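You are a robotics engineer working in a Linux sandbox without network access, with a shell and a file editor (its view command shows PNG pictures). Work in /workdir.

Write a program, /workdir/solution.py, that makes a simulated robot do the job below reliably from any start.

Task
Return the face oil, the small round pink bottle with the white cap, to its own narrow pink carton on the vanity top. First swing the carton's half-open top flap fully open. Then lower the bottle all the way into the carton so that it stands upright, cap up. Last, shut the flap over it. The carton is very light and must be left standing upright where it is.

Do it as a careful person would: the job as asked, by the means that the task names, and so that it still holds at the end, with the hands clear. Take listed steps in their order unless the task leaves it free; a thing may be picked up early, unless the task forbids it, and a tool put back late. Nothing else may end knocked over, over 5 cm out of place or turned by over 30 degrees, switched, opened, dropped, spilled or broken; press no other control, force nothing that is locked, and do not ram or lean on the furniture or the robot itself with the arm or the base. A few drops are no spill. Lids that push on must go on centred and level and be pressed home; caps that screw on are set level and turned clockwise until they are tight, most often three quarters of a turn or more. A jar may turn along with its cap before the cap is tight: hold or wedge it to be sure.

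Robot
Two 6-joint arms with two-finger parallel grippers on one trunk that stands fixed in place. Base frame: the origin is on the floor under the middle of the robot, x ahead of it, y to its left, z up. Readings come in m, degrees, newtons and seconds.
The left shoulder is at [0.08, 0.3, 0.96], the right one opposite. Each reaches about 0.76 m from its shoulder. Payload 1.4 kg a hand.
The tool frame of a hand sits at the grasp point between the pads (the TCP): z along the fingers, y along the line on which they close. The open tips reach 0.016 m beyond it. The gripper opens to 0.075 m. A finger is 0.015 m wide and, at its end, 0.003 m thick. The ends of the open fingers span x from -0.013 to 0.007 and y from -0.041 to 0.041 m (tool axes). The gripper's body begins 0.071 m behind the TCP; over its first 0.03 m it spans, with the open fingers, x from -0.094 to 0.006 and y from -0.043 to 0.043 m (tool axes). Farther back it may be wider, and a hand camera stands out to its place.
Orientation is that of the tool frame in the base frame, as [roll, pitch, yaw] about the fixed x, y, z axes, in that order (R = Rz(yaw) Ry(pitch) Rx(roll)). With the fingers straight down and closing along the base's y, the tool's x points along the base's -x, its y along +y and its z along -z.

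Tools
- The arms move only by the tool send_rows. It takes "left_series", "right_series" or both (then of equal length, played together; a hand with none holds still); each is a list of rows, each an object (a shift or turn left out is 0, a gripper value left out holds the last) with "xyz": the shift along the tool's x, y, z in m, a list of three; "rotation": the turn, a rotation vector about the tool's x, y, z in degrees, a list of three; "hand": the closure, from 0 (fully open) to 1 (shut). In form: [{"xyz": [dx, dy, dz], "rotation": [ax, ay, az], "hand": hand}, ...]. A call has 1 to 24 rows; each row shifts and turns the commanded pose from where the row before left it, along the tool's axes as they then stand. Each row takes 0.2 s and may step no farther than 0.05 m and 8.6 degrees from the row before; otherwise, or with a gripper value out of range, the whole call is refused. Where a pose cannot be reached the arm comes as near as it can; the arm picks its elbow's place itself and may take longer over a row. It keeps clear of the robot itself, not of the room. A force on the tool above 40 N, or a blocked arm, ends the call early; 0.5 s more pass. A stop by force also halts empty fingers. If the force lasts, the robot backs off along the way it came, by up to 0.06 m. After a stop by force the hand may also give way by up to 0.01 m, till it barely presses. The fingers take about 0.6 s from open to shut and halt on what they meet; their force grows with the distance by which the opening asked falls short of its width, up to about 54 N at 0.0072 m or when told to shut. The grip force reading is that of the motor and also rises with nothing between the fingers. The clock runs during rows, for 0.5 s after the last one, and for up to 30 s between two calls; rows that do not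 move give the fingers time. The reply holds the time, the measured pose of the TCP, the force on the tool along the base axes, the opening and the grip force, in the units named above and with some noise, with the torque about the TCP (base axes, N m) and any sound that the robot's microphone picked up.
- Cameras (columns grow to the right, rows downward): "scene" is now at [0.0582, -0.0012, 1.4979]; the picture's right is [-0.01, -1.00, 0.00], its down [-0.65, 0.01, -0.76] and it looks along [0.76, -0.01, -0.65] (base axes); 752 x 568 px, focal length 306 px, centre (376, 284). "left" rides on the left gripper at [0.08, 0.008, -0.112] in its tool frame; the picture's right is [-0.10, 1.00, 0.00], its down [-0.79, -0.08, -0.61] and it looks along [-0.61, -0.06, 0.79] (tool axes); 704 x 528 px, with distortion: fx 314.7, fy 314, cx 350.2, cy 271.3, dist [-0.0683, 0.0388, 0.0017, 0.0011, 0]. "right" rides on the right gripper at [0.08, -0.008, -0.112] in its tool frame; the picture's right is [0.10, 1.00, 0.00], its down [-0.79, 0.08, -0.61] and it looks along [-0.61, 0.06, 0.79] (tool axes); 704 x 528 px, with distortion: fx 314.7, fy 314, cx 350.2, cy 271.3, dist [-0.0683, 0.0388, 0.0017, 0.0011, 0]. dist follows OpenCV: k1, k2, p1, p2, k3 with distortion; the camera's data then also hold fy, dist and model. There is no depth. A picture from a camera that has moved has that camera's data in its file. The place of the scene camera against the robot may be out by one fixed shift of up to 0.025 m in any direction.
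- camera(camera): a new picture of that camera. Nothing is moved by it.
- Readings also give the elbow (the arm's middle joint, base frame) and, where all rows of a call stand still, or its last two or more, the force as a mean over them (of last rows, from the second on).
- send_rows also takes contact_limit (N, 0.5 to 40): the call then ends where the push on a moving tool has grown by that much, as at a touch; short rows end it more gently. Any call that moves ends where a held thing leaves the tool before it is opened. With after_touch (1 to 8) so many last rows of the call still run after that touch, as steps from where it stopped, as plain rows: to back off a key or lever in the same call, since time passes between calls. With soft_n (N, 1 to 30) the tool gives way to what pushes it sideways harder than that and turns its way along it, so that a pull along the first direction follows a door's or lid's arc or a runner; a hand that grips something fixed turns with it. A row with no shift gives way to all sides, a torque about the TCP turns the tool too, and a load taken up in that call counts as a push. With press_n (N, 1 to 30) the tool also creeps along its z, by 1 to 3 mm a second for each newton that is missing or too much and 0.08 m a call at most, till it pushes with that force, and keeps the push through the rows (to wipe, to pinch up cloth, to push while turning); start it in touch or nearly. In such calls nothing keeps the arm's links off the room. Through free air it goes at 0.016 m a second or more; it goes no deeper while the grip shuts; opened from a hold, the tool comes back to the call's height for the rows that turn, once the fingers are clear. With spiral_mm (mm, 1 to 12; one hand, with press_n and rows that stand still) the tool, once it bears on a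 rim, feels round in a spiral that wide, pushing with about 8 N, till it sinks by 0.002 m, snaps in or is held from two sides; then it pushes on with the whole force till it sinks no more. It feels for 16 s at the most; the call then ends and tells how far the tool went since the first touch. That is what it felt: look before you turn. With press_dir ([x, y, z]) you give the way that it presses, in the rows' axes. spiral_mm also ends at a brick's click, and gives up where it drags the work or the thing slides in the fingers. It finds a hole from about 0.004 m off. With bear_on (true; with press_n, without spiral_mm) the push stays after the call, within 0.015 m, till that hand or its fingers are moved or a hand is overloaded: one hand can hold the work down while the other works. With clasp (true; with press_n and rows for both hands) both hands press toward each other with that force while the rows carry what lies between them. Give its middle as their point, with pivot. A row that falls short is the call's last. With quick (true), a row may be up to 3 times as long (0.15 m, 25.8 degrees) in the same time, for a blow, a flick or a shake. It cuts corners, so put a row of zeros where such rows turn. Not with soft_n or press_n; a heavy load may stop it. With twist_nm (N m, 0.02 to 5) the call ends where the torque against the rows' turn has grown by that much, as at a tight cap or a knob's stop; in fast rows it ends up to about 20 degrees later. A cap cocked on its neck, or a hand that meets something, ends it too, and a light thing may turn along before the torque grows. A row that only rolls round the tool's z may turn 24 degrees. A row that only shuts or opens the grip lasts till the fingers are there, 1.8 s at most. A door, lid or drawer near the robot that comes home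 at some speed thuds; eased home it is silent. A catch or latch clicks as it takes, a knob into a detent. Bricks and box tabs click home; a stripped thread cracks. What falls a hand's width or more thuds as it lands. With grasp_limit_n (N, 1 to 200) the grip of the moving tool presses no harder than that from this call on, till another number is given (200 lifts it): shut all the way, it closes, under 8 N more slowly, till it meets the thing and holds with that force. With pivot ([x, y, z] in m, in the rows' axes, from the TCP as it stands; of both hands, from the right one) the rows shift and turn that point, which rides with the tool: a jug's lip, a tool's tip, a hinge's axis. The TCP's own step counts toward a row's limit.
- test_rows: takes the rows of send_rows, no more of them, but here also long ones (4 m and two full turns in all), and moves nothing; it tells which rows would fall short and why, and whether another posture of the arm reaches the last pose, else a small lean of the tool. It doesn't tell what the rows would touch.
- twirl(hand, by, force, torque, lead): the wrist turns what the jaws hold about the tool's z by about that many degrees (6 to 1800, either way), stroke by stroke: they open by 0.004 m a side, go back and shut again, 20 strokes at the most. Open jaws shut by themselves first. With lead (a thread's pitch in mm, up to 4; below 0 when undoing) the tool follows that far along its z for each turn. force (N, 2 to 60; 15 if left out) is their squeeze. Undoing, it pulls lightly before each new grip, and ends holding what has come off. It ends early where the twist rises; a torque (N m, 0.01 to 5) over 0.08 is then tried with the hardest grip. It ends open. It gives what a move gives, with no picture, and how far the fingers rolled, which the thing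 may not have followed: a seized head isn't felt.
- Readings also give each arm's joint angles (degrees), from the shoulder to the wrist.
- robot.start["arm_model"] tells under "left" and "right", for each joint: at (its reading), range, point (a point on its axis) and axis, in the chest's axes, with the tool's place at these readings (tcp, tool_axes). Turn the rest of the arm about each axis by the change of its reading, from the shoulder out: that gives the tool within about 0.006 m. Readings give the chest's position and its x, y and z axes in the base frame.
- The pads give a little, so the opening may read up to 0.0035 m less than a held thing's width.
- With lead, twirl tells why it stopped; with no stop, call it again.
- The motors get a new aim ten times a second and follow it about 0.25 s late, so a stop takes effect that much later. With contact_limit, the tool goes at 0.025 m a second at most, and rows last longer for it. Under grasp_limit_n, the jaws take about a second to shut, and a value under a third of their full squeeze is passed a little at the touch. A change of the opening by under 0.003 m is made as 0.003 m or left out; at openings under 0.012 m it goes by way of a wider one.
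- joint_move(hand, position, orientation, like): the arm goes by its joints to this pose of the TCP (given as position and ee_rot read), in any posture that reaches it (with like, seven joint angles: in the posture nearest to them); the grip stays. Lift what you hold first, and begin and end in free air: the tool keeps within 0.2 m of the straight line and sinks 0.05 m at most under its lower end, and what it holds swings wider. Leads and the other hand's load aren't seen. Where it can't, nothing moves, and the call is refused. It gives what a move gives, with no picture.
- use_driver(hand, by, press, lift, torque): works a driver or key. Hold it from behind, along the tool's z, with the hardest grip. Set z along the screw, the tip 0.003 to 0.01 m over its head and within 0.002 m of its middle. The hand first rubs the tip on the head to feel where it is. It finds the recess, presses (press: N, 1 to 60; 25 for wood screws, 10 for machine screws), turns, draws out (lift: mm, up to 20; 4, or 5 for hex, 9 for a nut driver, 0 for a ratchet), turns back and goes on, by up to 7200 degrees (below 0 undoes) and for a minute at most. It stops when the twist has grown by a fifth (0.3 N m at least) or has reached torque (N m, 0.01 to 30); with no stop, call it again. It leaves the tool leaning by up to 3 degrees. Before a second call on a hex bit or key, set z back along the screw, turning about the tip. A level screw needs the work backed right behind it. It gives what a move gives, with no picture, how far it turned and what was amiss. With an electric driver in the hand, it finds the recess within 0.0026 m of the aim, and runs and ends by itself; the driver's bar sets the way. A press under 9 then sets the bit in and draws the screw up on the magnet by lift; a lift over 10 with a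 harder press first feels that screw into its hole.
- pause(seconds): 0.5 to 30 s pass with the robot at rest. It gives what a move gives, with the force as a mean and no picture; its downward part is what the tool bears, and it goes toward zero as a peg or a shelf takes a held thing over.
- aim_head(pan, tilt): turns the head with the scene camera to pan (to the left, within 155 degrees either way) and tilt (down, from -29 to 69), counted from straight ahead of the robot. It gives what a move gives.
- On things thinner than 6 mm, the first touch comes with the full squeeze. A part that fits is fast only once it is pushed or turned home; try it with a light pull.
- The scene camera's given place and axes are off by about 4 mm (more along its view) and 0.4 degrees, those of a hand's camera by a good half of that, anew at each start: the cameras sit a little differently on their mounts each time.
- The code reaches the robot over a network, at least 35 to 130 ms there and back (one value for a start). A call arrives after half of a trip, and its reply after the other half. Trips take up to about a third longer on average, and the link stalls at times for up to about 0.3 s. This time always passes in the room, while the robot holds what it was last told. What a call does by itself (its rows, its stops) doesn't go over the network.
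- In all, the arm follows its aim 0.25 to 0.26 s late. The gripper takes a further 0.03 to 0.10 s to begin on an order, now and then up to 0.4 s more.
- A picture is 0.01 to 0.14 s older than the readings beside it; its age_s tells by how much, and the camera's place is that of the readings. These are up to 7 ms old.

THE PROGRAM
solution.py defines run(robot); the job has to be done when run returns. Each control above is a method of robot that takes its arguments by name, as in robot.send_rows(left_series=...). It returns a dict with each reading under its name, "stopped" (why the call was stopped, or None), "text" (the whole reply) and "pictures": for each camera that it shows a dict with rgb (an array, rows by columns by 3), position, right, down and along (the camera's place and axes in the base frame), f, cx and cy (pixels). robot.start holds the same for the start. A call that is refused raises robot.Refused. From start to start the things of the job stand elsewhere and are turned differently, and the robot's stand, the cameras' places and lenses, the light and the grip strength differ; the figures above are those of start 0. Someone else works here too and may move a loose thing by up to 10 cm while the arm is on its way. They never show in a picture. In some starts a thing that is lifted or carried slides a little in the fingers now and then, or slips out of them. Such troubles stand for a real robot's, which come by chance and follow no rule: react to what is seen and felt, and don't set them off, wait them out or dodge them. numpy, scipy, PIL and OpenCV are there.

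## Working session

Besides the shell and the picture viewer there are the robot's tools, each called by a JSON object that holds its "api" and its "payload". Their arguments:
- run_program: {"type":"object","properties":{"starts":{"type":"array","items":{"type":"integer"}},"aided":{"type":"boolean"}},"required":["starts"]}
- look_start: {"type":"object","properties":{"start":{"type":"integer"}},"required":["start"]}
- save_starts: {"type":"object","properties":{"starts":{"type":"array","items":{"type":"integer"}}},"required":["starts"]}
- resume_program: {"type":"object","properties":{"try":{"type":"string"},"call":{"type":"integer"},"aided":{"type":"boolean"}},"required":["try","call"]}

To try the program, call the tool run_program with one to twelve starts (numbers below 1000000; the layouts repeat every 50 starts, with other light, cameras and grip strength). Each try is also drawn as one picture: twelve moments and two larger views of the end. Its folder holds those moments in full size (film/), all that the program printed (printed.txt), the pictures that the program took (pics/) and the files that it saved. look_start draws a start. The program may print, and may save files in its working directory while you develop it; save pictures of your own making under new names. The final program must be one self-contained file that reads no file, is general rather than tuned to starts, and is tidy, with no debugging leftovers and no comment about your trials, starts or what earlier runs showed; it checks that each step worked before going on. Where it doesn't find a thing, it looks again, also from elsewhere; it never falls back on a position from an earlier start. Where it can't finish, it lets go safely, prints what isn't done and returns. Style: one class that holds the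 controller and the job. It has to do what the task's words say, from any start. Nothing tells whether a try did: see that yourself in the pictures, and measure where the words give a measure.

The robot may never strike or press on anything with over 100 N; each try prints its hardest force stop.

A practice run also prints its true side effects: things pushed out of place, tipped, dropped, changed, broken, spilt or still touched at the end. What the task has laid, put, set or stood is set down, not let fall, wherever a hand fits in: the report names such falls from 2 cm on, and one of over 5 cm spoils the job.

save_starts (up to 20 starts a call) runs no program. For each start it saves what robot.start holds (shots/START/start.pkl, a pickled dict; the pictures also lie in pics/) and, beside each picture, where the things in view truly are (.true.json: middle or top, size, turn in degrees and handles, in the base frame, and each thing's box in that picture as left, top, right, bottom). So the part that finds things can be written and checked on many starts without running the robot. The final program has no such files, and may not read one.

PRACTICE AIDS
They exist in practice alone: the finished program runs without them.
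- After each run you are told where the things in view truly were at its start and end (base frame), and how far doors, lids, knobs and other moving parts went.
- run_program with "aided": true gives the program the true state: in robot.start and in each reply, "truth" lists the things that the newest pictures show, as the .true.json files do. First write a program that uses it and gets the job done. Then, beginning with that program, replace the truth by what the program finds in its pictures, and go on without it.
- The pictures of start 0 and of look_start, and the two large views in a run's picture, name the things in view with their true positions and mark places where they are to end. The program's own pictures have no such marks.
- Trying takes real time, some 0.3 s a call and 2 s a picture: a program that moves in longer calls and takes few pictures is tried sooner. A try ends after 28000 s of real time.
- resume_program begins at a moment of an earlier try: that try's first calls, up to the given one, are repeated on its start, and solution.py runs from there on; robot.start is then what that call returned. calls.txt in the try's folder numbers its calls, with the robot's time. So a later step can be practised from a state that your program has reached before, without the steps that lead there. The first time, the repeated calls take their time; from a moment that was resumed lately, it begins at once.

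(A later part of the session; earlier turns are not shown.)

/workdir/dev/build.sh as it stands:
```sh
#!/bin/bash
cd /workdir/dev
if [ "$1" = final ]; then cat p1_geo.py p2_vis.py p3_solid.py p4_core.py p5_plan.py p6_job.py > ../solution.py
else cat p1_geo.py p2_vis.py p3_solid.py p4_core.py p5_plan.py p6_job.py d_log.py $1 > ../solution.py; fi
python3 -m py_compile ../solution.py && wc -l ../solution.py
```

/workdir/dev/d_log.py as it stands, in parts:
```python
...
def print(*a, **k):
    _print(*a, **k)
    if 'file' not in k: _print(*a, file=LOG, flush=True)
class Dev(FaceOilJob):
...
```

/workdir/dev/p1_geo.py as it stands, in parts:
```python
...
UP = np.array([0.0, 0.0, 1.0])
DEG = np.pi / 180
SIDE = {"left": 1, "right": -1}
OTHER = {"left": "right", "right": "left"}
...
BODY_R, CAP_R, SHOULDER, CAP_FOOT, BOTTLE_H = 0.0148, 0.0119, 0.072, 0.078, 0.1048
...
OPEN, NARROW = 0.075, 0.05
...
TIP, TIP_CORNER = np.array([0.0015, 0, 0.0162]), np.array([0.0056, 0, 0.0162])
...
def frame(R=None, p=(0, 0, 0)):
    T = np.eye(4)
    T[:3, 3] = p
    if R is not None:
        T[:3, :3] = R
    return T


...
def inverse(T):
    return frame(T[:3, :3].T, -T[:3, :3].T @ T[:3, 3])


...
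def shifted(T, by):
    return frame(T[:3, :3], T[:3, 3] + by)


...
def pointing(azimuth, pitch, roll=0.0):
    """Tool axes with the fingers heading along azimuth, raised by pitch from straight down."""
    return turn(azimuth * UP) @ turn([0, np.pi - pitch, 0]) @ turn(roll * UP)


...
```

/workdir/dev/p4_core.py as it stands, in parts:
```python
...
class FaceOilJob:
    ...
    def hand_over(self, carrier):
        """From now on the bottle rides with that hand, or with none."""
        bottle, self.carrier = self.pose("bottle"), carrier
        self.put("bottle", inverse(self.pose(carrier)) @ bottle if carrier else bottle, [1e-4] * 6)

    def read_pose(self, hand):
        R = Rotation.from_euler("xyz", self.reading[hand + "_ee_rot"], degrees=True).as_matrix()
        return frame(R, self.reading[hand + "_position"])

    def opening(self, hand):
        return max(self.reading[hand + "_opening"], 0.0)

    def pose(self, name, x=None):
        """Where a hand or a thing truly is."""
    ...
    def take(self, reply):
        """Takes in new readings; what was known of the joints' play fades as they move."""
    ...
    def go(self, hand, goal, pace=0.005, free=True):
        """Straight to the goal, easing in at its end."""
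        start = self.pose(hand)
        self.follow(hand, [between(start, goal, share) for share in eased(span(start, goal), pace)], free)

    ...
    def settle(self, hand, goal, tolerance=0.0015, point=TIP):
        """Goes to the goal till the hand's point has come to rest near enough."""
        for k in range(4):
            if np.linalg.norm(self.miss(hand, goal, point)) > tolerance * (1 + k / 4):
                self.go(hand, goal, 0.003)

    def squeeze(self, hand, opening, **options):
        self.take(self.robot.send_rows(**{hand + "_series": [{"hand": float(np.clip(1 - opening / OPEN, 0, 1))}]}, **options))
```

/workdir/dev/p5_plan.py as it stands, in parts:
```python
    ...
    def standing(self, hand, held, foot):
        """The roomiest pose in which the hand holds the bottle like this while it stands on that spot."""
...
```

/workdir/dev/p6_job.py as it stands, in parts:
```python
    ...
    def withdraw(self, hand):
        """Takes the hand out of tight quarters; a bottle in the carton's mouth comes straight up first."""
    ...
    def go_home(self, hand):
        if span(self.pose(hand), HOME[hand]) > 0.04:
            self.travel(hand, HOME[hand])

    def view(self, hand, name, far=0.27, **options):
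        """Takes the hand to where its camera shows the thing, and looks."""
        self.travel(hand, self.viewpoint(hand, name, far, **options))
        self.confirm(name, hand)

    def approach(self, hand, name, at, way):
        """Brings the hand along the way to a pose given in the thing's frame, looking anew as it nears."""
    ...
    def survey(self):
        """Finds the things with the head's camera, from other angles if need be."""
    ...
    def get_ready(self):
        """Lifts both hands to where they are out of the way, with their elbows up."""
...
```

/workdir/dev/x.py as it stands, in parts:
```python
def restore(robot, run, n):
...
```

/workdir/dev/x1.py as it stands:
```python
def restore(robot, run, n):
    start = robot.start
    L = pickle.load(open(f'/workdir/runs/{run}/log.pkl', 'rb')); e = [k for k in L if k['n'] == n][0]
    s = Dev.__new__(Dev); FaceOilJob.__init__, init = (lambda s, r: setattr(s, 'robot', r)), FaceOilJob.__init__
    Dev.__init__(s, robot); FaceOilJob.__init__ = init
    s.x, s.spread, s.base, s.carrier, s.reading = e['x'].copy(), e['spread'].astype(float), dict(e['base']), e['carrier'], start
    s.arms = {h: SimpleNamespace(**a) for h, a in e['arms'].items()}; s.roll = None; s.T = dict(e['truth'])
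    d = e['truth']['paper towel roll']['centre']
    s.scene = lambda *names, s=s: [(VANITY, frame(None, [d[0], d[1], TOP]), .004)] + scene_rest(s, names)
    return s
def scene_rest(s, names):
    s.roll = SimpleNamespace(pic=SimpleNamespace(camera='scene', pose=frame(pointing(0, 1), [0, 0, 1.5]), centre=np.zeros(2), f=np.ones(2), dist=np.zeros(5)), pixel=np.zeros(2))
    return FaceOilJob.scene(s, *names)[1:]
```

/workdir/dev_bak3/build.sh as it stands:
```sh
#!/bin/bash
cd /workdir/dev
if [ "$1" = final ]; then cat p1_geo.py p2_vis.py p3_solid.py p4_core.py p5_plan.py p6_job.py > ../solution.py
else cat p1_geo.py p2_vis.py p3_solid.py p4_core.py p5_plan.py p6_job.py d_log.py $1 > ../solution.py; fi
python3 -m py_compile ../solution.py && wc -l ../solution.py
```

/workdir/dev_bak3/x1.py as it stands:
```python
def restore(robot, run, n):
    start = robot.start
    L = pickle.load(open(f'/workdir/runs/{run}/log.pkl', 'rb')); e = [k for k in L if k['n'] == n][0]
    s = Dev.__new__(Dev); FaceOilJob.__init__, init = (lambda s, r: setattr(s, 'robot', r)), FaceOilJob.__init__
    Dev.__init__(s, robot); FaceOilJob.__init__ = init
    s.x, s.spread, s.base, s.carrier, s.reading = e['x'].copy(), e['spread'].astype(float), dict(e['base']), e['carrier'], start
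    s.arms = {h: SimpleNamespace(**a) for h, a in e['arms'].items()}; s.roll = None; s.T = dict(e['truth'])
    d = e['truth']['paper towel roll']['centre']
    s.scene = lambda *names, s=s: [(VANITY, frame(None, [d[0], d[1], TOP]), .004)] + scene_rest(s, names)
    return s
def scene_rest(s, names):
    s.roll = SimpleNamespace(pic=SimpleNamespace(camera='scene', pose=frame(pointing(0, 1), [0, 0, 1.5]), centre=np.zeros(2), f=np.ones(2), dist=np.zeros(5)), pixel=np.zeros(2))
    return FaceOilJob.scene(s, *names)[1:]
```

{"api": "run_program", "payload": {"starts": [51,69,77,78,86,90,96,97], "aided": true}}

```text
start 51: the program ran to its end; ended at 323 s after 172 calls; force stops 0; side effects: none; picture: runs/020_start51/film.png
truly, at the start (base frame, m): face oil box flap middle [0.538, -0.066, 1.009], turned to 45.0 degrees (shut 0.0, open 160.0); face oil bottle middle [0.518, 0.158, 0.922], turned -48.0 degrees; oil box top [0.542, -0.066, 0.882], turned 90.0 degrees; mirror cord middle [0.441, -0.417, 0.887]; mirror light knob middle [0.509, -0.315, 0.918], turned to 0.0 degrees (shut 0.0, open 90.0); makeup mirror middle [0.538, -0.358, 1.03], turned -146.0 degrees; face oil cap middle [0.518, 0.158, 0.971], turned -48.0 degrees; tissue box middle [0.466, -0.53, 0.936], turned -90.0 degrees; right vanity drawer middle [0.572, -0.333, 0.752], slid to 0.0 (shut 0.0, open 0.36); mirror plug middle [0.592, -0.451, 0.888], turned -108.0 degrees; face oil box middle [0.542, -0.066, 0.936], turned 90.0 degrees; cat toy pack middle [0.556, -0.538, 0.964], turned -98.0 degrees; catnip tube middle [0.6, -0.503, 0.938], turned -120.0 degrees; rose mist bottle middle [0.664, -0.342, 0.933], turned -125.0 degrees; paper towel roll middle [0.635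, -0.2, 1.021], turned 110.0 degrees; makeup mirror head middle [0.538, -0.358, 1.173], turned to 37.0 degrees (shut -20.0, open 200.0)
truly, at the end (base frame, m): face oil box flap middle [0.545, -0.066, 0.991], turned to -0.0 degrees (shut 0.0, open 160.0); oil box top [0.542, -0.066, 0.882], turned 88.0 degrees; mirror light knob middle [0.509, -0.315, 0.918], turned to 0.0 degrees (shut 0.0, open 90.0); makeup mirror head middle [0.538, -0.358, 1.173], turned to 37.0 degrees (shut -20.0, open 200.0); mirror cord middle [0.441, -0.417, 0.887]; makeup mirror middle [0.538, -0.358, 1.03], turned -146.0 degrees; night light switch middle [0.384, -0.561, 1.178], slid to 0.0 (shut 0.0, open 0.01); tissue box middle [0.466, -0.53, 0.936], turned -90.0 degrees; night light middle [0.379, -0.582, 1.218], turned 180.0 degrees; face oil box middle [0.542, -0.066, 0.936], turned 88.0 degrees; paper towel roll middle [0.635, -0.2, 1.021], turned 110.0 degrees; rose mist cap middle [0.664, -0.342, 0.992], turned -125.0 degrees; catnip cap middle [0.6, -0.503, 0.994], turned -120.0 degrees; mirror plug middle [0.592, -0.451, 0.888], turned -108.0 degrees; cat toy pack middle [0.556, -0.538, 0.964], turned -98.0 degrees; rose mist bottle middle [0.664, -0.342, 0.933], turned -125.0 degrees
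truly, parts that move: face oil box flap turns from 0 (shut) to 160 (open) degrees: 45 at the start, -0 to 160 on the way, -0 at the end; mirror light knob turns from 0 (shut) to 90 (open) degrees: 0 at the start, 0 to 0 on the way, 0 at the end; right vanity drawer slides from 0 (shut) to 360 (open) mm: 0 at the start, 0 to 0 on the way, 0 at the end; makeup mirror head turns from -20 (shut) to 200 (open) degrees: 37 at the start, 37 to 37 on the way, 37 at the end; pink lotion spray button slides from 0 (shut) to 5 (open) mm: -0 at the start, -0 to -0 on the way, -0 at the end; black body mist spray button slides from 0 (shut) to 5 (open) mm: -0 at the start, -0 to -0 on the way, -0 at the end; night light switch slides from 0 (shut) to 10 (open) mm: 0 at the start, 0 to 0 on the way, 0 at the end; cold tap lever turns from 0 (shut) to 75 (open) degrees: 0 at the start, 0 to 0 on the way, 0 at the end
Done.

start 69: the program ran to its end; ended at 493 s after 236 calls; force stops 0; side effects: none; picture: runs/020_start69/film.png
truly, at the start (base frame, m): face oil box flap middle [0.532, 0.057, 1.009], turned to 45.0 degrees (shut 0.0, open 160.0); face oil bottle middle [0.464, 0.136, 0.922], turned -83.0 degrees; oil box top [0.535, 0.055, 0.882], turned 50.0 degrees; mirror cord middle [0.441, -0.417, 0.887]; mirror light knob middle [0.509, -0.315, 0.918], turned to 0.0 degrees (shut 0.0, open 90.0); makeup mirror middle [0.538, -0.358, 1.03], turned -146.0 degrees; face oil cap middle [0.464, 0.136, 0.971], turned -84.0 degrees; tissue box middle [0.466, -0.53, 0.936], turned -90.0 degrees; right vanity drawer middle [0.572, -0.333, 0.752], slid to 0.0 (shut 0.0, open 0.36); mirror plug middle [0.592, -0.451, 0.888], turned -108.0 degrees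; face oil box middle [0.535, 0.055, 0.936], turned 50.0 degrees; cat toy pack middle [0.556, -0.538, 0.964], turned -98.0 degrees; catnip tube middle [0.6, -0.503, 0.938], turned -120.0 degrees; rose mist bottle middle [0.664, -0.342, 0.933], turned -125.0 degrees; paper towel roll middle [0.635, -0.2, 1.021], turned 110.0 degrees; makeup mirror head middle [0.538, -0.358, 1.173], turned to 37.0 degrees (shut -20.0, open 200.0)
truly, at the end (base frame, m): face oil box flap middle [0.48, 0.057, 1.0], turned to 160.0 degrees (shut 0.0, open 160.0); face oil bottle middle [0.64, 0.104, 0.894], turned -19.0 degrees; oil box top [0.508, 0.021, 0.882], turned 38.0 degrees; mirror light knob middle [0.509, -0.315, 0.918], turned to 0.0 degrees (shut 0.0, open 90.0); makeup mirror head middle [0.538, -0.358, 1.173], turned to 37.0 degrees (shut -20.0, open 200.0); mirror cord middle [0.441, -0.417, 0.887]; makeup mirror middle [0.538, -0.358, 1.03], turned -146.0 degrees; night light switch middle [0.384, -0.561, 1.178], slid to 0.0 (shut 0.0, open 0.01); tissue box middle [0.466, -0.53, 0.936], turned -90.0 degrees; paper towel roll middle [0.635, -0.2, 1.021], turned 110.0 degrees; night light middle [0.379, -0.582, 1.218], turned 180.0 degrees; face oil box middle [0.508, 0.021, 0.936], turned 38.0 degrees; rose mist cap middle [0.664, -0.342, 0.992], turned -125.0 degrees; catnip cap middle [0.6, -0.503, 0.994], turned -120.0 degrees; mirror plug middle [0.592, -0.451, 0.888], turned -108.0 degrees; rose mist bottle middle [0.664, -0.342, 0.933], turned -125.0 degrees
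truly, parts that move: face oil box flap turns from 0 (shut) to 160 (open) degrees: 45 at the start, 44.9 to 160 on the way, 160 at the end; mirror light knob turns from 0 (shut) to 90 (open) degrees: 0 at the start, 0 to 0 on the way, 0 at the end; right vanity drawer slides from 0 (shut) to 360 (open) mm: 0 at the start, 0 to 0 on the way, 0 at the end; makeup mirror head turns from -20 (shut) to 200 (open) degrees: 37 at the start, 37 to 37 on the way, 37 at the end; pink lotion spray button slides from 0 (shut) to 5 (open) mm: -0 at the start, -0 to -0 on the way, -0 at the end; black body mist spray button slides from 0 (shut) to 5 (open) mm: -0 at the start, -0 to -0 on the way, -0 at the end; cold tap lever turns from 0 (shut) to 75 (open) degrees: 0 at the start, 0 to 0 on the way, 0 at the end; night light switch slides from 0 (shut) to 10 (open) mm: 0 at the start, 0 to 0 on the way, 0 at the end
While opening the flap: the left arm was stopped: stopped in row 10 (left hand): the held thing left the tool; the commanded pose is now the measured one.
While lowering the bottle into the carton: the left arm was stopped: stopped in row 9 (left hand): the held thing left the tool; the commanded pose is now the measured one.
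While lowering the bottle into the carton: the left arm was stopped: stopped in row 8 (left hand): the held thing left the tool; the commanded pose is now the measured one.
While lowering the bottle into the carton: the bottle can't be taken out of the way.
While lowering the bottle into the carton: the bottle can't be taken out of the way.
While lowering the bottle into the carton: the bottle can't be seen.
Not done: lowering the bottle into the carton, shutting the flap.

start 77: the program ran to its end; ended at 233 s after 111 calls; force stops 0; side effects: none; picture: runs/020_start77/film.png
truly, at the start (base frame, m): face oil box flap middle [0.613, -0.108, 1.009], turned to 45.0 degrees (shut 0.0, open 160.0); face oil bottle middle [0.496, -0.047, 0.922], turned -19.0 degrees; oil box top [0.616, -0.111, 0.882], turned 44.0 degrees; mirror cord middle [0.441, -0.467, 0.887]; makeup mirror middle [0.538, -0.408, 1.03], turned -146.0 degrees; right vanity drawer middle [0.572, -0.383, 0.752], slid to 0.0 (shut 0.0, open 0.36); tissue box middle [0.466, -0.58, 0.936], turned -90.0 degrees; face oil cap middle [0.496, -0.047, 0.971], turned -19.0 degrees; mirror plug middle [0.592, -0.501, 0.888], turned -108.0 degrees; paper towel roll middle [0.635, -0.25, 1.021], turned 110.0 degrees; face oil box middle [0.616, -0.111, 0.936], turned 44.0 degrees; rose mist bottle middle [0.664, -0.392, 0.933], turned -125.0 degrees; cat toy pack middle [0.556, -0.588, 0.964], turned -98.0 degrees; rose mist cap middle [0.664, -0.392, 0.992], turned -125.0 degrees; makeup mirror head middle [0.538, -0.408, 1.173], turned to 37.0 degrees (shut -20.0, open 200.0); catnip tube middle [0.6, -0.553, 0.938], turned -120.0 degrees
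truly, at the end (base frame, m): face oil box flap middle [0.613, -0.108, 1.009], turned to 45.0 degrees (shut 0.0, open 160.0); face oil bottle middle [0.496, -0.047, 0.922], turned -19.0 degrees; oil box top [0.616, -0.111, 0.882], turned 44.0 degrees; mirror light knob middle [0.509, -0.365, 0.918], turned to 0.0 degrees (shut 0.0, open 90.0); makeup mirror head middle [0.538, -0.408, 1.173], turned to 37.0 degrees (shut -20.0, open 200.0); mirror cord middle [0.441, -0.467, 0.887]; face oil cap middle [0.496, -0.047, 0.971], turned -19.0 degrees; makeup mirror middle [0.538, -0.408, 1.03], turned -146.0 degrees; paper towel roll middle [0.635, -0.25, 1.021], turned 110.0 degrees; tissue box middle [0.466, -0.58, 0.936], turned -90.0 degrees; face oil box middle [0.616, -0.111, 0.936], turned 44.0 degrees; night light middle [0.379, -0.632, 1.218], turned 180.0 degrees; rose mist cap middle [0.664, -0.392, 0.992], turned -125.0 degrees; pink lotion spray button middle [0.688, -0.164, 1.006], slid to -0.0 (shut 0.0, open 0.005); pink lotion cap middle [0.688, -0.164, 0.998], turned -96.0 degrees; rose mist bottle middle [0.664, -0.392, 0.933], turned -125.0 degrees
truly, parts that move: face oil box flap turns from 0 (shut) to 160 (open) degrees: 45 at the start, 45 to 45 on the way, 45 at the end; right vanity drawer slides from 0 (shut) to 360 (open) mm: 0 at the start, 0 to 0 on the way, 0 at the end; makeup mirror head turns from -20 (shut) to 200 (open) degrees: 37 at the start, 37 to 37 on the way, 37 at the end; night light switch slides from 0 (shut) to 10 (open) mm: 0 at the start, 0 to 0 on the way, 0 at the end; pink lotion spray button slides from 0 (shut) to 5 (open) mm: -0 at the start, -0 to -0 on the way, -0 at the end; eye wash box flap turns from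 0 (shut) to 160 (open) degrees: -0 at the start, -0 to -0 on the way, -0 at the end; black body mist spray button slides from 0 (shut) to 5 (open) mm: -0 at the start, -0 to -0 on the way, -0 at the end; mirror light knob turns from 0 (shut) to 90 (open) degrees: 0 at the start, 0 to 0 on the way, 0 at the end
While opening the flap: the hands can't get at the flap.
While opening the flap: the flap can't be made out.
While opening the flap: the flap can't be made out.
While opening the flap: the flap can't be made out.
While opening the flap: the flap can't be made out.
Not done: opening the flap, lowering the bottle into the carton, shutting the flap.

start 78: the program ran to its end; ended at 423 s after 211 calls; force stops 0; side effects: none; picture: runs/020_start78/film.png
truly, at the start (base frame, m): face oil box flap middle [0.593, -0.004, 1.009], turned to 45.0 degrees (shut 0.0, open 160.0); face oil bottle middle [0.454, 0.051, 0.922], turned -59.0 degrees; oil box top [0.597, -0.006, 0.882], turned 66.0 degrees; mirror cord middle [0.391, -0.417, 0.887]; makeup mirror middle [0.488, -0.358, 1.03], turned -146.0 degrees; right vanity drawer middle [0.522, -0.333, 0.752], slid to 0.0 (shut 0.0, open 0.36); face oil cap middle [0.454, 0.051, 0.971], turned -59.0 degrees; tissue box middle [0.416, -0.53, 0.936], turned -90.0 degrees; mirror plug middle [0.542, -0.451, 0.888], turned -108.0 degrees; paper towel roll middle [0.585, -0.2, 1.021], turned 110.0 degrees; rose mist bottle middle [0.614, -0.342, 0.933], turned -125.0 degrees; rose mist cap middle [0.614, -0.342, 0.992], turned -125.0 degrees; cat toy pack middle [0.506, -0.538, 0.964], turned -98.0 degrees; makeup mirror head middle [0.488, -0.358, 1.173], turned to 37.0 degrees (shut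 -20.0, open 200.0); catnip tube middle [0.55, -0.503, 0.938], turned -120.0 degrees; eye wash box middle [0.656, -0.308, 0.936], turned -95.0 degrees
truly, at the end (base frame, m): face oil box flap middle [0.598, -0.006, 0.991], turned to -0.0 degrees (shut 0.0, open 160.0); oil box top [0.595, -0.005, 0.882], turned 69.0 degrees; makeup mirror head middle [0.488, -0.358, 1.173], turned to 37.0 degrees (shut -20.0, open 200.0); mirror light knob middle [0.459, -0.315, 0.918], turned to 0.0 degrees (shut 0.0, open 90.0); mirror cord middle [0.391, -0.417, 0.887]; makeup mirror middle [0.488, -0.358, 1.03], turned -146.0 degrees; paper towel roll middle [0.585, -0.2, 1.021], turned 110.0 degrees; tissue box middle [0.416, -0.53, 0.936], turned -90.0 degrees; rose mist cap middle [0.614, -0.342, 0.992], turned -125.0 degrees; catnip cap middle [0.55, -0.503, 0.994], turned -120.0 degrees; mirror plug middle [0.542, -0.451, 0.888], turned -108.0 degrees; rose mist bottle middle [0.614, -0.342, 0.933], turned -125.0 degrees; catnip tube middle [0.55, -0.503, 0.938], turned -120.0 degrees; cat toy pack middle [0.506, -0.538, 0.964], turned -98.0 degrees; eye wash box flap middle [0.653, -0.308, 0.991], turned to -0.0 degrees (shut 0.0, open 160.0); pink lotion spray button middle [0.638, -0.114, 1.006], slid to -0.0 (shut 0.0, open 0.005)
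truly, parts that move: face oil box flap turns from 0 (shut) to 160 (open) degrees: 45 at the start, -0 to 157.8 on the way, -0 at the end; right vanity drawer slides from 0 (shut) to 360 (open) mm: 0 at the start, 0 to 0 on the way, 0 at the end; makeup mirror head turns from -20 (shut) to 200 (open) degrees: 37 at the start, 37 to 37 on the way, 37 at the end; eye wash box flap turns from 0 (shut) to 160 (open) degrees: -0 at the start, -0 to -0 on the way, -0 at the end; pink lotion spray button slides from 0 (shut) to 5 (open) mm: -0 at the start, -0 to -0 on the way, -0 at the end; mirror light knob turns from 0 (shut) to 90 (open) degrees: 0 at the start, 0 to 0 on the way, 0 at the end; black body mist spray button slides from 0 (shut) to 5 (open) mm: -0 at the start, -0 to -0 on the way, -0 at the end; hair mist spray button slides from 0 (shut) to 5 (open) mm: -0 at the start, -0 to -0 on the way, -0 at the end
Done.

start 86: the program ran to its end; ended at 561 s after 292 calls; force stops 0; side effects: none; picture: runs/020_start86/film.png
truly, at the start (base frame, m): face oil box flap middle [0.588, -0.083, 1.009], turned to 45.0 degrees (shut 0.0, open 160.0); face oil bottle middle [0.594, 0.025, 0.922], turned 39.0 degrees; oil box top [0.585, -0.081, 0.882], turned -122.0 degrees; mirror cord middle [0.441, -0.417, 0.887]; mirror light knob middle [0.509, -0.315, 0.918], turned to 0.0 degrees (shut 0.0, open 90.0); makeup mirror middle [0.538, -0.358, 1.03], turned -146.0 degrees; tissue box middle [0.466, -0.53, 0.936], turned -90.0 degrees; right vanity drawer middle [0.572, -0.333, 0.752], slid to 0.0 (shut 0.0, open 0.36); mirror plug middle [0.592, -0.451, 0.888], turned -108.0 degrees; cat toy pack middle [0.556, -0.538, 0.964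], turned -98.0 degrees; face oil box middle [0.585, -0.081, 0.936], turned -122.0 degrees; catnip tube middle [0.6, -0.503, 0.938], turned -120.0 degrees; rose mist bottle middle [0.664, -0.342, 0.933], turned -125.0 degrees; paper towel roll middle [0.635, -0.2, 1.021], turned 110.0 degrees; makeup mirror head middle [0.538, -0.358, 1.173], turned to 37.0 degrees (shut -20.0, open 200.0); rose mist cap middle [0.664, -0.342, 0.992], turned -125.0 degrees
truly, at the end (base frame, m): face oil box flap middle [0.583, -0.08, 0.991], turned to -0.0 degrees (shut 0.0, open 160.0); oil box top [0.585, -0.081, 0.882], turned -121.0 degrees; mirror light knob middle [0.509, -0.316, 0.918], turned to 0.0 degrees (shut 0.0, open 90.0); makeup mirror head middle [0.538, -0.358, 1.173], turned to 37.0 degrees (shut -20.0, open 200.0); mirror cord middle [0.441, -0.417, 0.887]; makeup mirror middle [0.538, -0.358, 1.03], turned -146.0 degrees; tissue box middle [0.466, -0.53, 0.936], turned -90.0 degrees; paper towel roll middle [0.635, -0.2, 1.021], turned 110.0 degrees; face oil box middle [0.585, -0.081, 0.936], turned -121.0 degrees; rose mist cap middle [0.664, -0.342, 0.992], turned -125.0 degrees; catnip cap middle [0.6, -0.503, 0.994], turned -120.0 degrees; mirror plug middle [0.592, -0.451, 0.888], turned -108.0 degrees; cat toy pack middle [0.556, -0.538, 0.964], turned -98.0 degrees; rose mist bottle middle [0.664, -0.342, 0.933], turned -125.0 degrees; catnip tube middle [0.6, -0.503, 0.938], turned -120.0 degrees; eye wash box flap middle [0.703, -0.308, 0.991], turned to -0.0 degrees (shut 0.0, open 160.0)
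truly, parts that move: face oil box flap turns from 0 (shut) to 160 (open) degrees: 45 at the start, -0 to 160 on the way, -0 at the end; mirror light knob turns from 0 (shut) to 90 (open) degrees: 0 at the start, 0 to 0 on the way, 0 at the end; right vanity drawer slides from 0 (shut) to 360 (open) mm: 0 at the start, 0 to 0 on the way, 0 at the end; makeup mirror head turns from -20 (shut) to 200 (open) degrees: 37 at the start, 37 to 37 on the way, 37 at the end; night light switch slides from 0 (shut) to 10 (open) mm: 0 at the start, 0 to 0 on the way, 0 at the end; pink lotion spray button slides from 0 (shut) to 5 (open) mm: -0 at the start, -0 to -0 on the way, -0 at the end; black body mist spray button slides from 0 (shut) to 5 (open) mm: -0 at the start, -0 to -0 on the way, -0 at the end; eye wash box flap turns from 0 (shut) to 160 (open) degrees: -0 at the start, -0 to -0 on the way, -0 at the end
While shutting the flap: the hands can't get at the flap.
While shutting the flap: the hands can't get at the flap.
While shutting the flap: the hands can't get at the flap.
Done.

start 90: the program ran to its end; ended at 403 s after 210 calls; force stops 0; side effects: none; picture: runs/020_start90/film.png
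truly, at the start (base frame, m): face oil box flap middle [0.59, -0.111, 1.009], turned to 45.0 degrees (shut 0.0, open 160.0); face oil bottle middle [0.624, -0.038, 0.922], turned 11.0 degrees; oil box top [0.592, -0.114, 0.882], turned 29.0 degrees; mirror cord middle [0.441, -0.467, 0.887]; makeup mirror middle [0.538, -0.408, 1.03], turned -146.0 degrees; right vanity drawer middle [0.572, -0.383, 0.752], slid to 0.0 (shut 0.0, open 0.36); tissue box middle [0.466, -0.58, 0.936], turned -90.0 degrees; face oil box middle [0.592, -0.114, 0.936], turned 29.0 degrees; mirror plug middle [0.592, -0.501, 0.888], turned -108.0 degrees; paper towel roll middle [0.635, -0.25, 1.021], turned 110.0 degrees; rose mist bottle middle [0.664, -0.392, 0.933], turned -125.0 degrees; cat toy pack middle [0.556, -0.588, 0.964], turned -98.0 degrees; rose mist cap middle [0.664, -0.392, 0.992], turned -125.0 degrees; makeup mirror head middle [0.538, -0.408, 1.173], turned to 37.0 degrees (shut -20.0, open 200.0); catnip tube middle [0.6, -0.553, 0.938], turned -120.0 degrees; eye wash box middle [0.706, -0.358, 0.936], turned -95.0 degrees
truly, at the end (base frame, m): face oil box flap middle [0.594, -0.117, 0.991], turned to -0.0 degrees (shut 0.0, open 160.0); oil box top [0.592, -0.115, 0.882], turned 29.0 degrees; mirror light knob middle [0.509, -0.365, 0.918], turned to 0.0 degrees (shut 0.0, open 90.0); makeup mirror head middle [0.538, -0.408, 1.173], turned to 37.0 degrees (shut -20.0, open 200.0); mirror cord middle [0.441, -0.467, 0.887]; makeup mirror middle [0.538, -0.408, 1.03], turned -146.0 degrees; paper towel roll middle [0.635, -0.25, 1.021], turned 110.0 degrees; night light switch middle [0.384, -0.611, 1.178], slid to 0.0 (shut 0.0, open 0.01); face oil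 box middle [0.592, -0.115, 0.936], turned 29.0 degrees; tissue box middle [0.466, -0.58, 0.936], turned -90.0 degrees; night light middle [0.379, -0.632, 1.218], turned 180.0 degrees; rose mist cap middle [0.664, -0.392, 0.992], turned -125.0 degrees; pink lotion spray button middle [0.688, -0.164, 1.006], slid to -0.0 (shut 0.0, open 0.005); pink lotion cap middle [0.688, -0.164, 0.998], turned -96.0 degrees; rose mist bottle middle [0.664, -0.392, 0.933], turned -125.0 degrees; mirror plug middle [0.592, -0.501, 0.888], turned -108.0 degrees
truly, parts that move: face oil box flap turns from 0 (shut) to 160 (open) degrees: 45 at the start, -0 to 160 on the way, -0 at the end; right vanity drawer slides from 0 (shut) to 360 (open) mm: 0 at the start, 0 to 0 on the way, 0 at the end; makeup mirror head turns from -20 (shut) to 200 (open) degrees: 37 at the start, 37 to 37 on the way, 37 at the end; night light switch slides from 0 (shut) to 10 (open) mm: 0 at the start, 0 to 0 on the way, 0 at the end; pink lotion spray button slides from 0 (shut) to 5 (open) mm: -0 at the start, -0 to -0 on the way, -0 at the end; eye wash box flap turns from 0 (shut) to 160 (open) degrees: -0 at the start, -0 to -0 on the way, -0 at the end; black body mist spray button slides from 0 (shut) to 5 (open) mm: -0 at the start, -0 to -0 on the way, -0 at the end; mirror light knob turns from 0 (shut) to 90 (open) degrees: 0 at the start, 0 to 0 on the way, 0 at the end
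Done.

start 96: the program ran to its end; ended at 368 s after 171 calls; force stops 0; side effects: none; picture: runs/020_start96/film.png
truly, at the start (base frame, m): face oil box flap middle [0.642, -0.093, 1.009], turned to 45.0 degrees (shut 0.0, open 160.0); face oil bottle middle [0.426, 0.016, 0.922], turned 179.0 degrees; oil box top [0.642, -0.097, 0.882], turned 4.0 degrees; mirror light knob middle [0.509, -0.415, 0.918], turned to 0.0 degrees (shut 0.0, open 90.0); mirror cord middle [0.441, -0.517, 0.887]; makeup mirror middle [0.538, -0.458, 1.03], turned -146.0 degrees; face oil cap middle [0.426, 0.016, 0.971], turned 179.0 degrees; right vanity drawer middle [0.572, -0.433, 0.752], slid to 0.0 (shut 0.0, open 0.36); paper towel roll middle [0.635, -0.3, 1.021], turned 110.0 degrees; tissue box middle [0.466, -0.63, 0.936], turned -90.0 degrees; mirror plug middle [0.592, -0.551, 0.888], turned -108.0 degrees; rose mist bottle middle [0.664, -0.442, 0.933], turned -125.0 degrees; pink lotion bottle middle [0.688, -0.214, 0.937], turned -96.0 degrees; face oil box middle [0.642, -0.097, 0.936], turned 4.0 degrees; rose mist cap middle [0.664, -0.442, 0.992], turned -125.0 degrees; makeup mirror head middle [0.538, -0.458, 1.173], turned to 37.0 degrees (shut -20.0, open 200.0)
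truly, at the end (base frame, m): face oil box flap middle [0.643, -0.1, 0.991], turned to -0.0 degrees (shut 0.0, open 160.0); oil box top [0.643, -0.097, 0.882], turned 3.0 degrees; mirror light knob middle [0.509, -0.415, 0.918], turned to 0.0 degrees (shut 0.0, open 90.0); makeup mirror head middle [0.538, -0.458, 1.173], turned to 37.0 degrees (shut -20.0, open 200.0); mirror cord middle [0.441, -0.517, 0.887]; makeup mirror middle [0.538, -0.458, 1.03], turned -146.0 degrees; paper towel roll middle [0.635, -0.3, 1.021], turned 110.0 degrees; pink lotion spray button middle [0.688, -0.214, 1.006], slid to -0.0 (shut 0.0, open 0.005); pink lotion cap middle [0.688, -0.214, 0.998], turned -96.0 degrees; tissue box middle [0.466, -0.63, 0.936], turned -90.0 degrees; rose mist cap middle [0.664, -0.442, 0.992], turned -125.0 degrees; face oil box middle [0.643, -0.097, 0.936], turned 3.0 degrees
truly, parts that move: face oil box flap turns from 0 (shut) to 160 (open) degrees: 45 at the start, -0 to 160 on the way, -0 at the end; mirror light knob turns from 0 (shut) to 90 (open) degrees: 0 at the start, 0 to 0 on the way, 0 at the end; right vanity drawer slides from 0 (shut) to 360 (open) mm: 0 at the start, 0 to 0 on the way, 0 at the end; makeup mirror head turns from -20 (shut) to 200 (open) degrees: 37 at the start, 37 to 37 on the way, 37 at the end; pink lotion spray button slides from 0 (shut) to 5 (open) mm: -0 at the start, -0 to -0 on the way, -0 at the end; black body mist spray button slides from 0 (shut) to 5 (open) mm: -0 at the start, -0 to -0 on the way, -0 at the end; hair mist spray button slides from 0 (shut) to 5 (open) mm: -0 at the start, -0 to -0 on the way, -0 at the end
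Done.

start 97: the program ran to its end; ended at 450 s after 215 calls; force stops 0; side effects: none; picture: runs/020_start97/film.png
truly, at the start (base frame, m): face oil box flap middle [0.577, 0.096, 1.009], turned to 45.0 degrees (shut 0.0, open 160.0); face oil bottle middle [0.5, 0.064, 0.922], turned 5.0 degrees; oil box top [0.58, 0.094, 0.882], turned 57.0 degrees; mirror cord middle [0.391, -0.367, 0.887]; makeup mirror middle [0.488, -0.308, 1.03], turned -146.0 degrees; right vanity drawer middle [0.522, -0.283, 0.752], slid to 0.0 (shut 0.0, open 0.36); tissue box middle [0.416, -0.48, 0.936], turned -90.0 degrees; mirror plug middle [0.542, -0.401, 0.888], turned -108.0 degrees; face oil cap middle [0.5, 0.064, 0.971], turned 5.0 degrees; rose mist bottle middle [0.614, -0.292, 0.933], turned -125.0 degrees; cat toy pack middle [0.506, -0.488, 0.964], turned -98.0 degrees; catnip tube middle [0.55, -0.453, 0.938], turned -120.0 degrees; paper towel roll middle [0.585, -0.15, 1.021], turned 110.0 degrees; face oil box middle [0.58, 0.094, 0.936], turned 57.0 degrees; makeup mirror head middle [0.488, -0.308, 1.173], turned to 37.0 degrees (shut -20.0, open 200.0); eye wash box middle [0.656, -0.258, 0.936], turned -95.0 degrees
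truly, at the end (base frame, m): face oil box flap middle [0.542, 0.117, 1.0], turned to 160.0 degrees (shut 0.0, open 160.0); face oil bottle middle [0.537, 0.179, 0.894], turned 2.0 degrees; oil box top [0.58, 0.093, 0.882], turned 57.0 degrees; makeup mirror head middle [0.488, -0.308, 1.173], turned to 37.0 degrees (shut -20.0, open 200.0); mirror light knob middle [0.459, -0.265, 0.918], turned to 0.0 degrees (shut 0.0, open 90.0); mirror cord middle [0.391, -0.367, 0.887]; makeup mirror middle [0.488, -0.308, 1.03], turned -146.0 degrees; tissue box middle [0.416, -0.48, 0.936], turned -90.0 degrees; face oil cap middle [0.535, 0.227, 0.894], turned 2.0 degrees; paper towel roll middle [0.585, -0.15, 1.021], turned 110.0 degrees; catnip cap middle [0.55, -0.453, 0.994], turned -120.0 degrees; rose mist cap middle [0.614, -0.292, 0.992], turned -125.0 degrees; mirror plug middle [0.542, -0.401, 0.888], turned -108.0 degrees; cat toy pack middle [0.506, -0.488, 0.964], turned -98.0 degrees; catnip tube middle [0.55, -0.453, 0.938], turned -120.0 degrees; rose mist bottle middle [0.614, -0.292, 0.933], turned -125.0 degrees
truly, parts that move: face oil box flap turns from 0 (shut) to 160 (open) degrees: 45 at the start, 44.9 to 160 on the way, 160 at the end; right vanity drawer slides from 0 (shut) to 360 (open) mm: 0 at the start, 0 to 0 on the way, 0 at the end; makeup mirror head turns from -20 (shut) to 200 (open) degrees: 37 at the start, 37 to 37 on the way, 37 at the end; night light switch slides from 0 (shut) to 10 (open) mm: 0 at the start, 0 to 0 on the way, 0 at the end; eye wash box flap turns from 0 (shut) to 160 (open) degrees: -0 at the start, -0 to -0 on the way, -0 at the end; mirror light knob turns from 0 (shut) to 90 (open) degrees: 0 at the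 start, 0 to 0 on the way, 0 at the end; black body mist spray button slides from 0 (shut) to 5 (open) mm: -0 at the start, -0 to -0 on the way, -0 at the end; pink lotion spray button slides from 0 (shut) to 5 (open) mm: -0 at the start, -0 to -0 on the way, -0 at the end
While opening the flap: the left arm was stopped: stopped in row 9 (left hand): the held thing left the tool; the commanded pose is now the measured one.
While opening the flap: the right hand has no clear way.
While lowering the bottle into the carton: the bottle can't be taken out of the way.
While lowering the bottle into the carton: the bottle can't be taken out of the way.
While lowering the bottle into the carton: the bottle can't be taken out of the way.
While lowering the bottle into the carton: the bottle can't be taken out of the way.
While lowering the bottle into the carton: the bottle isn't where it was.
Not done: lowering the bottle into the carton, shutting the flap.
```

```bash
cd /workdir/dev; for r in 69 97; do echo == $r; python3 v.py 020_start$r 0 400 'zzz' | grep -B7 -A4 'STOPPED' | grep -v -e 'While' -e '>> rec' | cut -c1-150; done
```

```text
== 69
c26 go L [0.4525 .1308 .9901] miss [-0.2 .1 -0.4] F [-4.6, 1.3, -1.1]
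c27 #10 L b b.86/113 c.87/148 f.82/9 su .7 fl 46/45 box-1-5 -0° @535,55,140 t0 bot+0-5+0 z0 t0/0
c28 go L [0.4578 .1309 .9871] miss [1.4 .3 .7] F [-4.0, 1.9, -1.2]
c29 #11 L b b.86/118 c.85/154 f.75/12 su .7 fl 46/45 box-1-5 -0° @535,55,140 t0 bot+0-5+0 z0 t0/0
c30 go L [0.4578 .131 .9871] miss [-1.4 .4 -1. ] F [2.9, -1.5, -0.2]
c31 squeeze L .0338 .034 .1
c32 squeeze L 0 .0231 16.6
c33 STOPPED stopped in row 10 (L hand): the held thing L the tool; the commanded pose is now the measured one
c34 squeeze R .075 .0749 .1
c34 route L 1 [0.28 .27 1.08] (-10 30 0) doubt .0015
--
c159 go L [0.631 .1437 .986 ] miss [ .7 -0.9 .7] F [-2.9, .1, -0.3]
c160 squeeze L .0338 .034 .0
c161 squeeze L 0 .0228 16.7
c162 go L [0.6319 .1427 1.0169] miss [-2.9 1.2 -9.2] F [-5.5, 1.5, -4.3]
c163 #59 L b b.86/114 c.99/6 su 1.2 fl 161/160 box-2-7 -0° @535,54,140 t0 bot-1-9+1 z20 t1/2
c163 >> lower_bottle
c163 route L 3 [0.497 .054 1.116] (-10 58 -0) doubt .0007
c164 STOPPED stopped in row 9 (L hand): the held thing L the tool; the commanded pose is now the measured one
c164 route L 1 [0.28 .27 1.08] (-10 30 0) doubt .0017
c167 search#60 b fl 161/160 box-2-7 -0° @535,54,140 t0 bot+0-6+0 z0 t0/0
--
c190 go L [0.6254 .1466 .9862] miss [0.1 .6 .4] F [-6.3, .8, .0]
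c191 squeeze L .0338 .0337 .1
c192 squeeze L 0 .0231 16.1
c193 go L [0.6272 .147 1.0172] miss [-2.3 -0.2 -8.1] F [-3.8, .9, -3.3]
c194 #71 L b b.87/115 c.89/96 su 1.3 fl 160/160 box-2-7 -0° @535,54,140 t0 bot-0-8+0 z22 t1/2
c194 >> lower_bottle
c194 route L 3 [0.497 .042 1.116] (8 58 1) doubt .0007
c195 STOPPED stopped in row 8 (L hand): the held thing L the tool; the commanded pose is now the measured one
c195 route L 1 [0.28 .27 1.08] (-10 30 0) doubt .0017
c198 search#72 c fl 160/160 box-1-8 -2° @508,21,128 t0
== 97
c32 #11 L b b.78/118 c.90/116 f.93/31 su .8 fl 46/45 box-1+1 +1° @580,94,147 t0 bot-0+1+0 z0 t0/0
c33 squeeze L .0338 .034 .1
c34 squeeze L 0 .0231 16.2
c35 go L [0.4958 .0629 1.0167] miss [-3. 2.4 -3.9] F [-0.7, .8, -3.4]
c36 #12 L b b.82/106 c.94/66 f.79/23 su 1.9 fl 46/45 box-1+1 +1° @580,94,147 t0 bot-2+0+1 z26 t2/2
c36 >> stand_bottle
c36 route L 2 [0.644 .2 1.006] (-10 53 -1) doubt .0006
c37 STOPPED stopped in row 9 (L hand): the held thing L the tool; the commanded pose is now the measured one
c38 squeeze R .075 .0749 .0
c38 route L 1 [0.28 .27 1.08] (-10 30 0) doubt .0017
```

```bash
cd /workdir/dev; grep -n -A0 -E '^ *(3[0-4]|16[2-5]|19[3-6])\b' ../runs/020_start69/calls.txt | cut -c1-150 | head -14; cat > x3.py <<'E'
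def run(robot):
    s = restore(robot, '020_start69', 11); h='left'
    s.setbacks=0; s.packed=False
    s.arms[h].aim = s.read_pose(h); s.take(robot.start)
    T0=s.pose(h); s.settle(h, shifted(T0, -DEEP*UP))
    s.squeeze(h, 2*CAP_R+.01); s.squeeze(h, 0, grasp_limit_n=FORCE); s.hand_over(h)
    def rel():
        r=robot.camera(camera=h); t={k['name']:k for k in r['truth']}; b=t.get('face oil bottle',{}); P=s.pose(h)
        print('%.1f'%s.reading['time'],'tcp',P[:3,3].round(4),'bot-tcp',(np.array(b.get('centre',[0,0,0]))-P[:3,3]).round(4),'tilt',b.get('tilt'),s.opening(h),s.reading[h+'_gripper_force'])
    rel()
    try:
        for d in [[0,0,.012]]*3+[[0,0,.03]]*2+[[-.03,0,0],[0,.03,0],[.03,0,0],[0,-.03,0]]*2:
            s.go(h, shifted(s.pose(h), np.array(d,float)), .01); rel()
    except RuntimeError as e: print(e); rel()
E
(cat x1.py; echo 'DEEP=.011; FORCE=20'; cat x3.py) > x.py; ./build.sh x.py
```

```text
30:30 81.1 s send_rows
31:31 82.1 s send_rows
32:32 83.7 s send_rows
33:33 86.8 s send_rows
34:34 87.6 s send_rows
--
162:162 362.7 s send_rows
163:163 362.8 s camera
164:164 366.4 s send_rows
165:165 371.4 s send_rows
--
193:193 418.6 s send_rows
194:194 418.6 s camera
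195:195 421.4 s send_rows
1670 ../solution.py
```

{"api": "resume_program", "payload": {"try": "020_start69", "call": 30, "aided": true}}

```text
start 69: the program ran to its end; ended at 118 s after 31 calls; force stops 0; side effects: face oil/cap is still touched; picture: runs/021_start69/film.png
truly, at the start (base frame, m): face oil box flap middle [0.532, 0.057, 1.009], turned to 45.0 degrees (shut 0.0, open 160.0); face oil bottle middle [0.464, 0.136, 0.922], turned -83.0 degrees; oil box top [0.535, 0.055, 0.882], turned 50.0 degrees; mirror cord middle [0.441, -0.417, 0.887]; mirror light knob middle [0.509, -0.315, 0.918], turned to 0.0 degrees (shut 0.0, open 90.0); makeup mirror middle [0.538, -0.358, 1.03], turned -146.0 degrees; face oil cap middle [0.464, 0.136, 0.971], turned -84.0 degrees; tissue box middle [0.466, -0.53, 0.936], turned -90.0 degrees; right vanity drawer middle [0.572, -0.333, 0.752], slid to 0.0 (shut 0.0, open 0.36); mirror plug middle [0.592, -0.451, 0.888], turned -108.0 degrees; face oil box middle [0.535, 0.055, 0.936], turned 50.0 degrees; cat toy pack middle [0.556, -0.538, 0.964], turned -98.0 degrees; catnip tube middle [0.6, -0.503, 0.938], turned -120.0 degrees; rose mist bottle middle [0.664, -0.342, 0.933], turned -125.0 degrees; paper towel roll middle [0.635, -0.2, 1.021], turned 110.0 degrees; makeup mirror head middle [0.538, -0.358, 1.173], turned to 37.0 degrees (shut -20.0, open 200.0)
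truly, at the end (base frame, m): face oil box flap middle [0.532, 0.057, 1.009], turned to 45.0 degrees (shut 0.0, open 160.0); face oil bottle middle [0.448, 0.141, 0.999], turned -84.0 degrees; oil box top [0.535, 0.055, 0.882], turned 50.0 degrees; face oil cap middle [0.451, 0.139, 1.047], turned -84.0 degrees; face oil box middle [0.535, 0.055, 0.936], turned 50.0 degrees; mirror light knob middle [0.509, -0.315, 0.918], turned to 0.0 degrees (shut 0.0, open 90.0); makeup mirror head middle [0.538, -0.358, 1.173], turned to 37.0 degrees (shut -20.0, open 200.0); mirror cord middle [0.441, -0.417, 0.887]; makeup mirror middle [0.538, -0.358, 1.03], turned -146.0 degrees; tissue box middle [0.466, -0.53, 0.936], turned -90.0 degrees; pink lotion spray button middle [0.688, -0.114, 1.006], slid to -0.0 (shut 0.0, open 0.005); pink lotion cap middle [0.688, -0.114, 0.998], turned -96.0 degrees; black body mist spray button middle [0.743, -0.06, 1.068], slid to -0.0 (shut 0.0, open 0.005); black body mist cap middle [0.743, -0.06, 1.062], turned -102.0 degrees; paper towel roll middle [0.635, -0.2, 1.021], turned 110.0 degrees; black body mist bottle middle [0.743, -0.06, 0.968], turned -102.0 degrees
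truly, parts that move: face oil box flap turns from 0 (shut) to 160 (open) degrees: 45 at the start, 45 to 45 on the way, 45 at the end; mirror light knob turns from 0 (shut) to 90 (open) degrees: 0 at the start, 0 to 0 on the way, 0 at the end; right vanity drawer slides from 0 (shut) to 360 (open) mm: 0 at the start, 0 to 0 on the way, 0 at the end; makeup mirror head turns from -20 (shut) to 200 (open) degrees: 37 at the start, 37 to 37 on the way, 37 at the end; pink lotion spray button slides from 0 (shut) to 5 (open) mm: -0 at the start, -0 to -0 on the way, -0 at the end; black body mist spray button slides from 0 (shut) to 5 (open) mm: -0 at the start, -0 to -0 on the way, -0 at the end
87.5 tcp [0.4553 0.1314 0.9717] bot-tcp [ 0.0087  0.0046 -0.0497] tilt 1 0.0234 16.1
89.5 tcp [0.4523 0.1332 0.9791] bot-tcp [ 0.0087  0.0068 -0.0561] tilt 1 0.0241 0.1
91.6 tcp [0.4504 0.1346 0.9878] bot-tcp [ 0.0076  0.0074 -0.0568] tilt 2 0.0234 17.1
93.7 tcp [0.4495 0.1354 0.9981] bot-tcp [ 0.0065  0.0076 -0.0571] tilt 3 0.0234 16.9
96.1 tcp [0.4487 0.1354 1.0265] bot-tcp [ 0.0073  0.0076 -0.0565] tilt 2 0.0234 16.4
98.6 tcp [0.4485 0.1356 1.0574] bot-tcp [ 0.0065  0.0074 -0.0564] tilt 2 0.0234 16.5
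101.0 tcp [0.4173 0.1339 1.0554] bot-tcp [ 0.0067  0.0061 -0.0564] tilt 3 0.0234 16.9
103.5 tcp [0.4158 0.1648 1.0547] bot-tcp [ 0.0062  0.0072 -0.0567] tilt 3 0.0234 16.6
105.9 tcp [0.4458 0.164  1.0553] bot-tcp [ 0.0062  0.007  -0.0563] tilt 3 0.0234 16.5
108.4 tcp [0.4456 0.1336 1.0554] bot-tcp [ 0.0054  0.0064 -0.0564] tilt 3 0.0234 16.5
110.8 tcp [0.4152 0.1333 1.0551] bot-tcp [ 0.0058  0.0057 -0.0571] tilt 4 0.0234 16.8
113.3 tcp [0.4144 0.1641 1.0543] bot-tcp [ 0.0046  0.0069 -0.0563] tilt 4 0.0234 16.6
115.7 tcp [0.4436 0.1649 1.0545] bot-tcp [ 0.0044  0.0071 -0.0565] tilt 4 0.0234 16.5
118.2 tcp [0.4432 0.1345 1.0551] bot-tcp [ 0.0048  0.0065 -0.0561] tilt 4 0.0234 16.3
```

```bash
cd /workdir/dev; cat > x4.py <<'E'
def run(robot):
    s = Dev(robot); s.get_ready()
    axes=pointing(0,66*DEG); held=inverse(frame(axes, np.array([.008,0,.03])-axes@TIP_CORNER))
    out=[]
    for lift in range(5):
        p=min((s.standing(h,held,s.pose('bottle')[:3,3]) for h in SIDE),key=cost_of); 
        if p.cost==np.inf: out.append('nogrip'); break
        h=p.hand; s.go_home(OTHER[h]); s.squeeze(h,NARROW+.005); s.approach(h,'bottle',inverse(s.pose('bottle'))@p.pose,p.way)
        s.squeeze(h,.04); s.squeeze(h,0,grasp_limit_n=FORCE[lift]); T0=s.pose(h); s.hand_over(h); o=[]
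        def rel():
            r=robot.camera(camera=h); b={k['name']:k for k in r['truth']}.get('face oil bottle',{}); return np.array(b.get('centre',[0,0,0]))[2]-s.pose(h)[2,3], b.get('tilt')
        z0=rel()[0]
        try:
            for d in [[0,0,.06],[-.02,0,.05],[-.02,0,.06],[0,0,.06],[-.02,0,.05],[0,0,.06],[-.02,0,.05],[0,0,.05]]:
                s.go(h, shifted(T0, np.array(d,float)), .03); z,t=rel(); o.append('%.0f'%((z-z0)*1e3)+('/t%d'%t if t and t>4 else '')+('!' if s.reading[h+'_gripper_force']<5 else ''))
            s.go(h, shifted(T0,(z0-z)*UP),.005); s.squeeze(h,NARROW+.005); s.go(h,shifted(s.pose(h),.04*p.way))
        except RuntimeError as e: o.append('OUT'); s.squeeze(h,NARROW+.005)
        out.append(' '.join(o)); s.carrier=None; del s.base['bottle']; s.withdraw(h); s.go_home(h)
        try: s.survey(); s.view(h,'bottle')
        except RuntimeError: out.append('lying'); break
    print(' | '.join(out))
E
(echo 'FORCE=[20,20,200,20,200]'; cat x4.py) > x.py; ./build.sh x.py
```

```text
1664 ../solution.py
```

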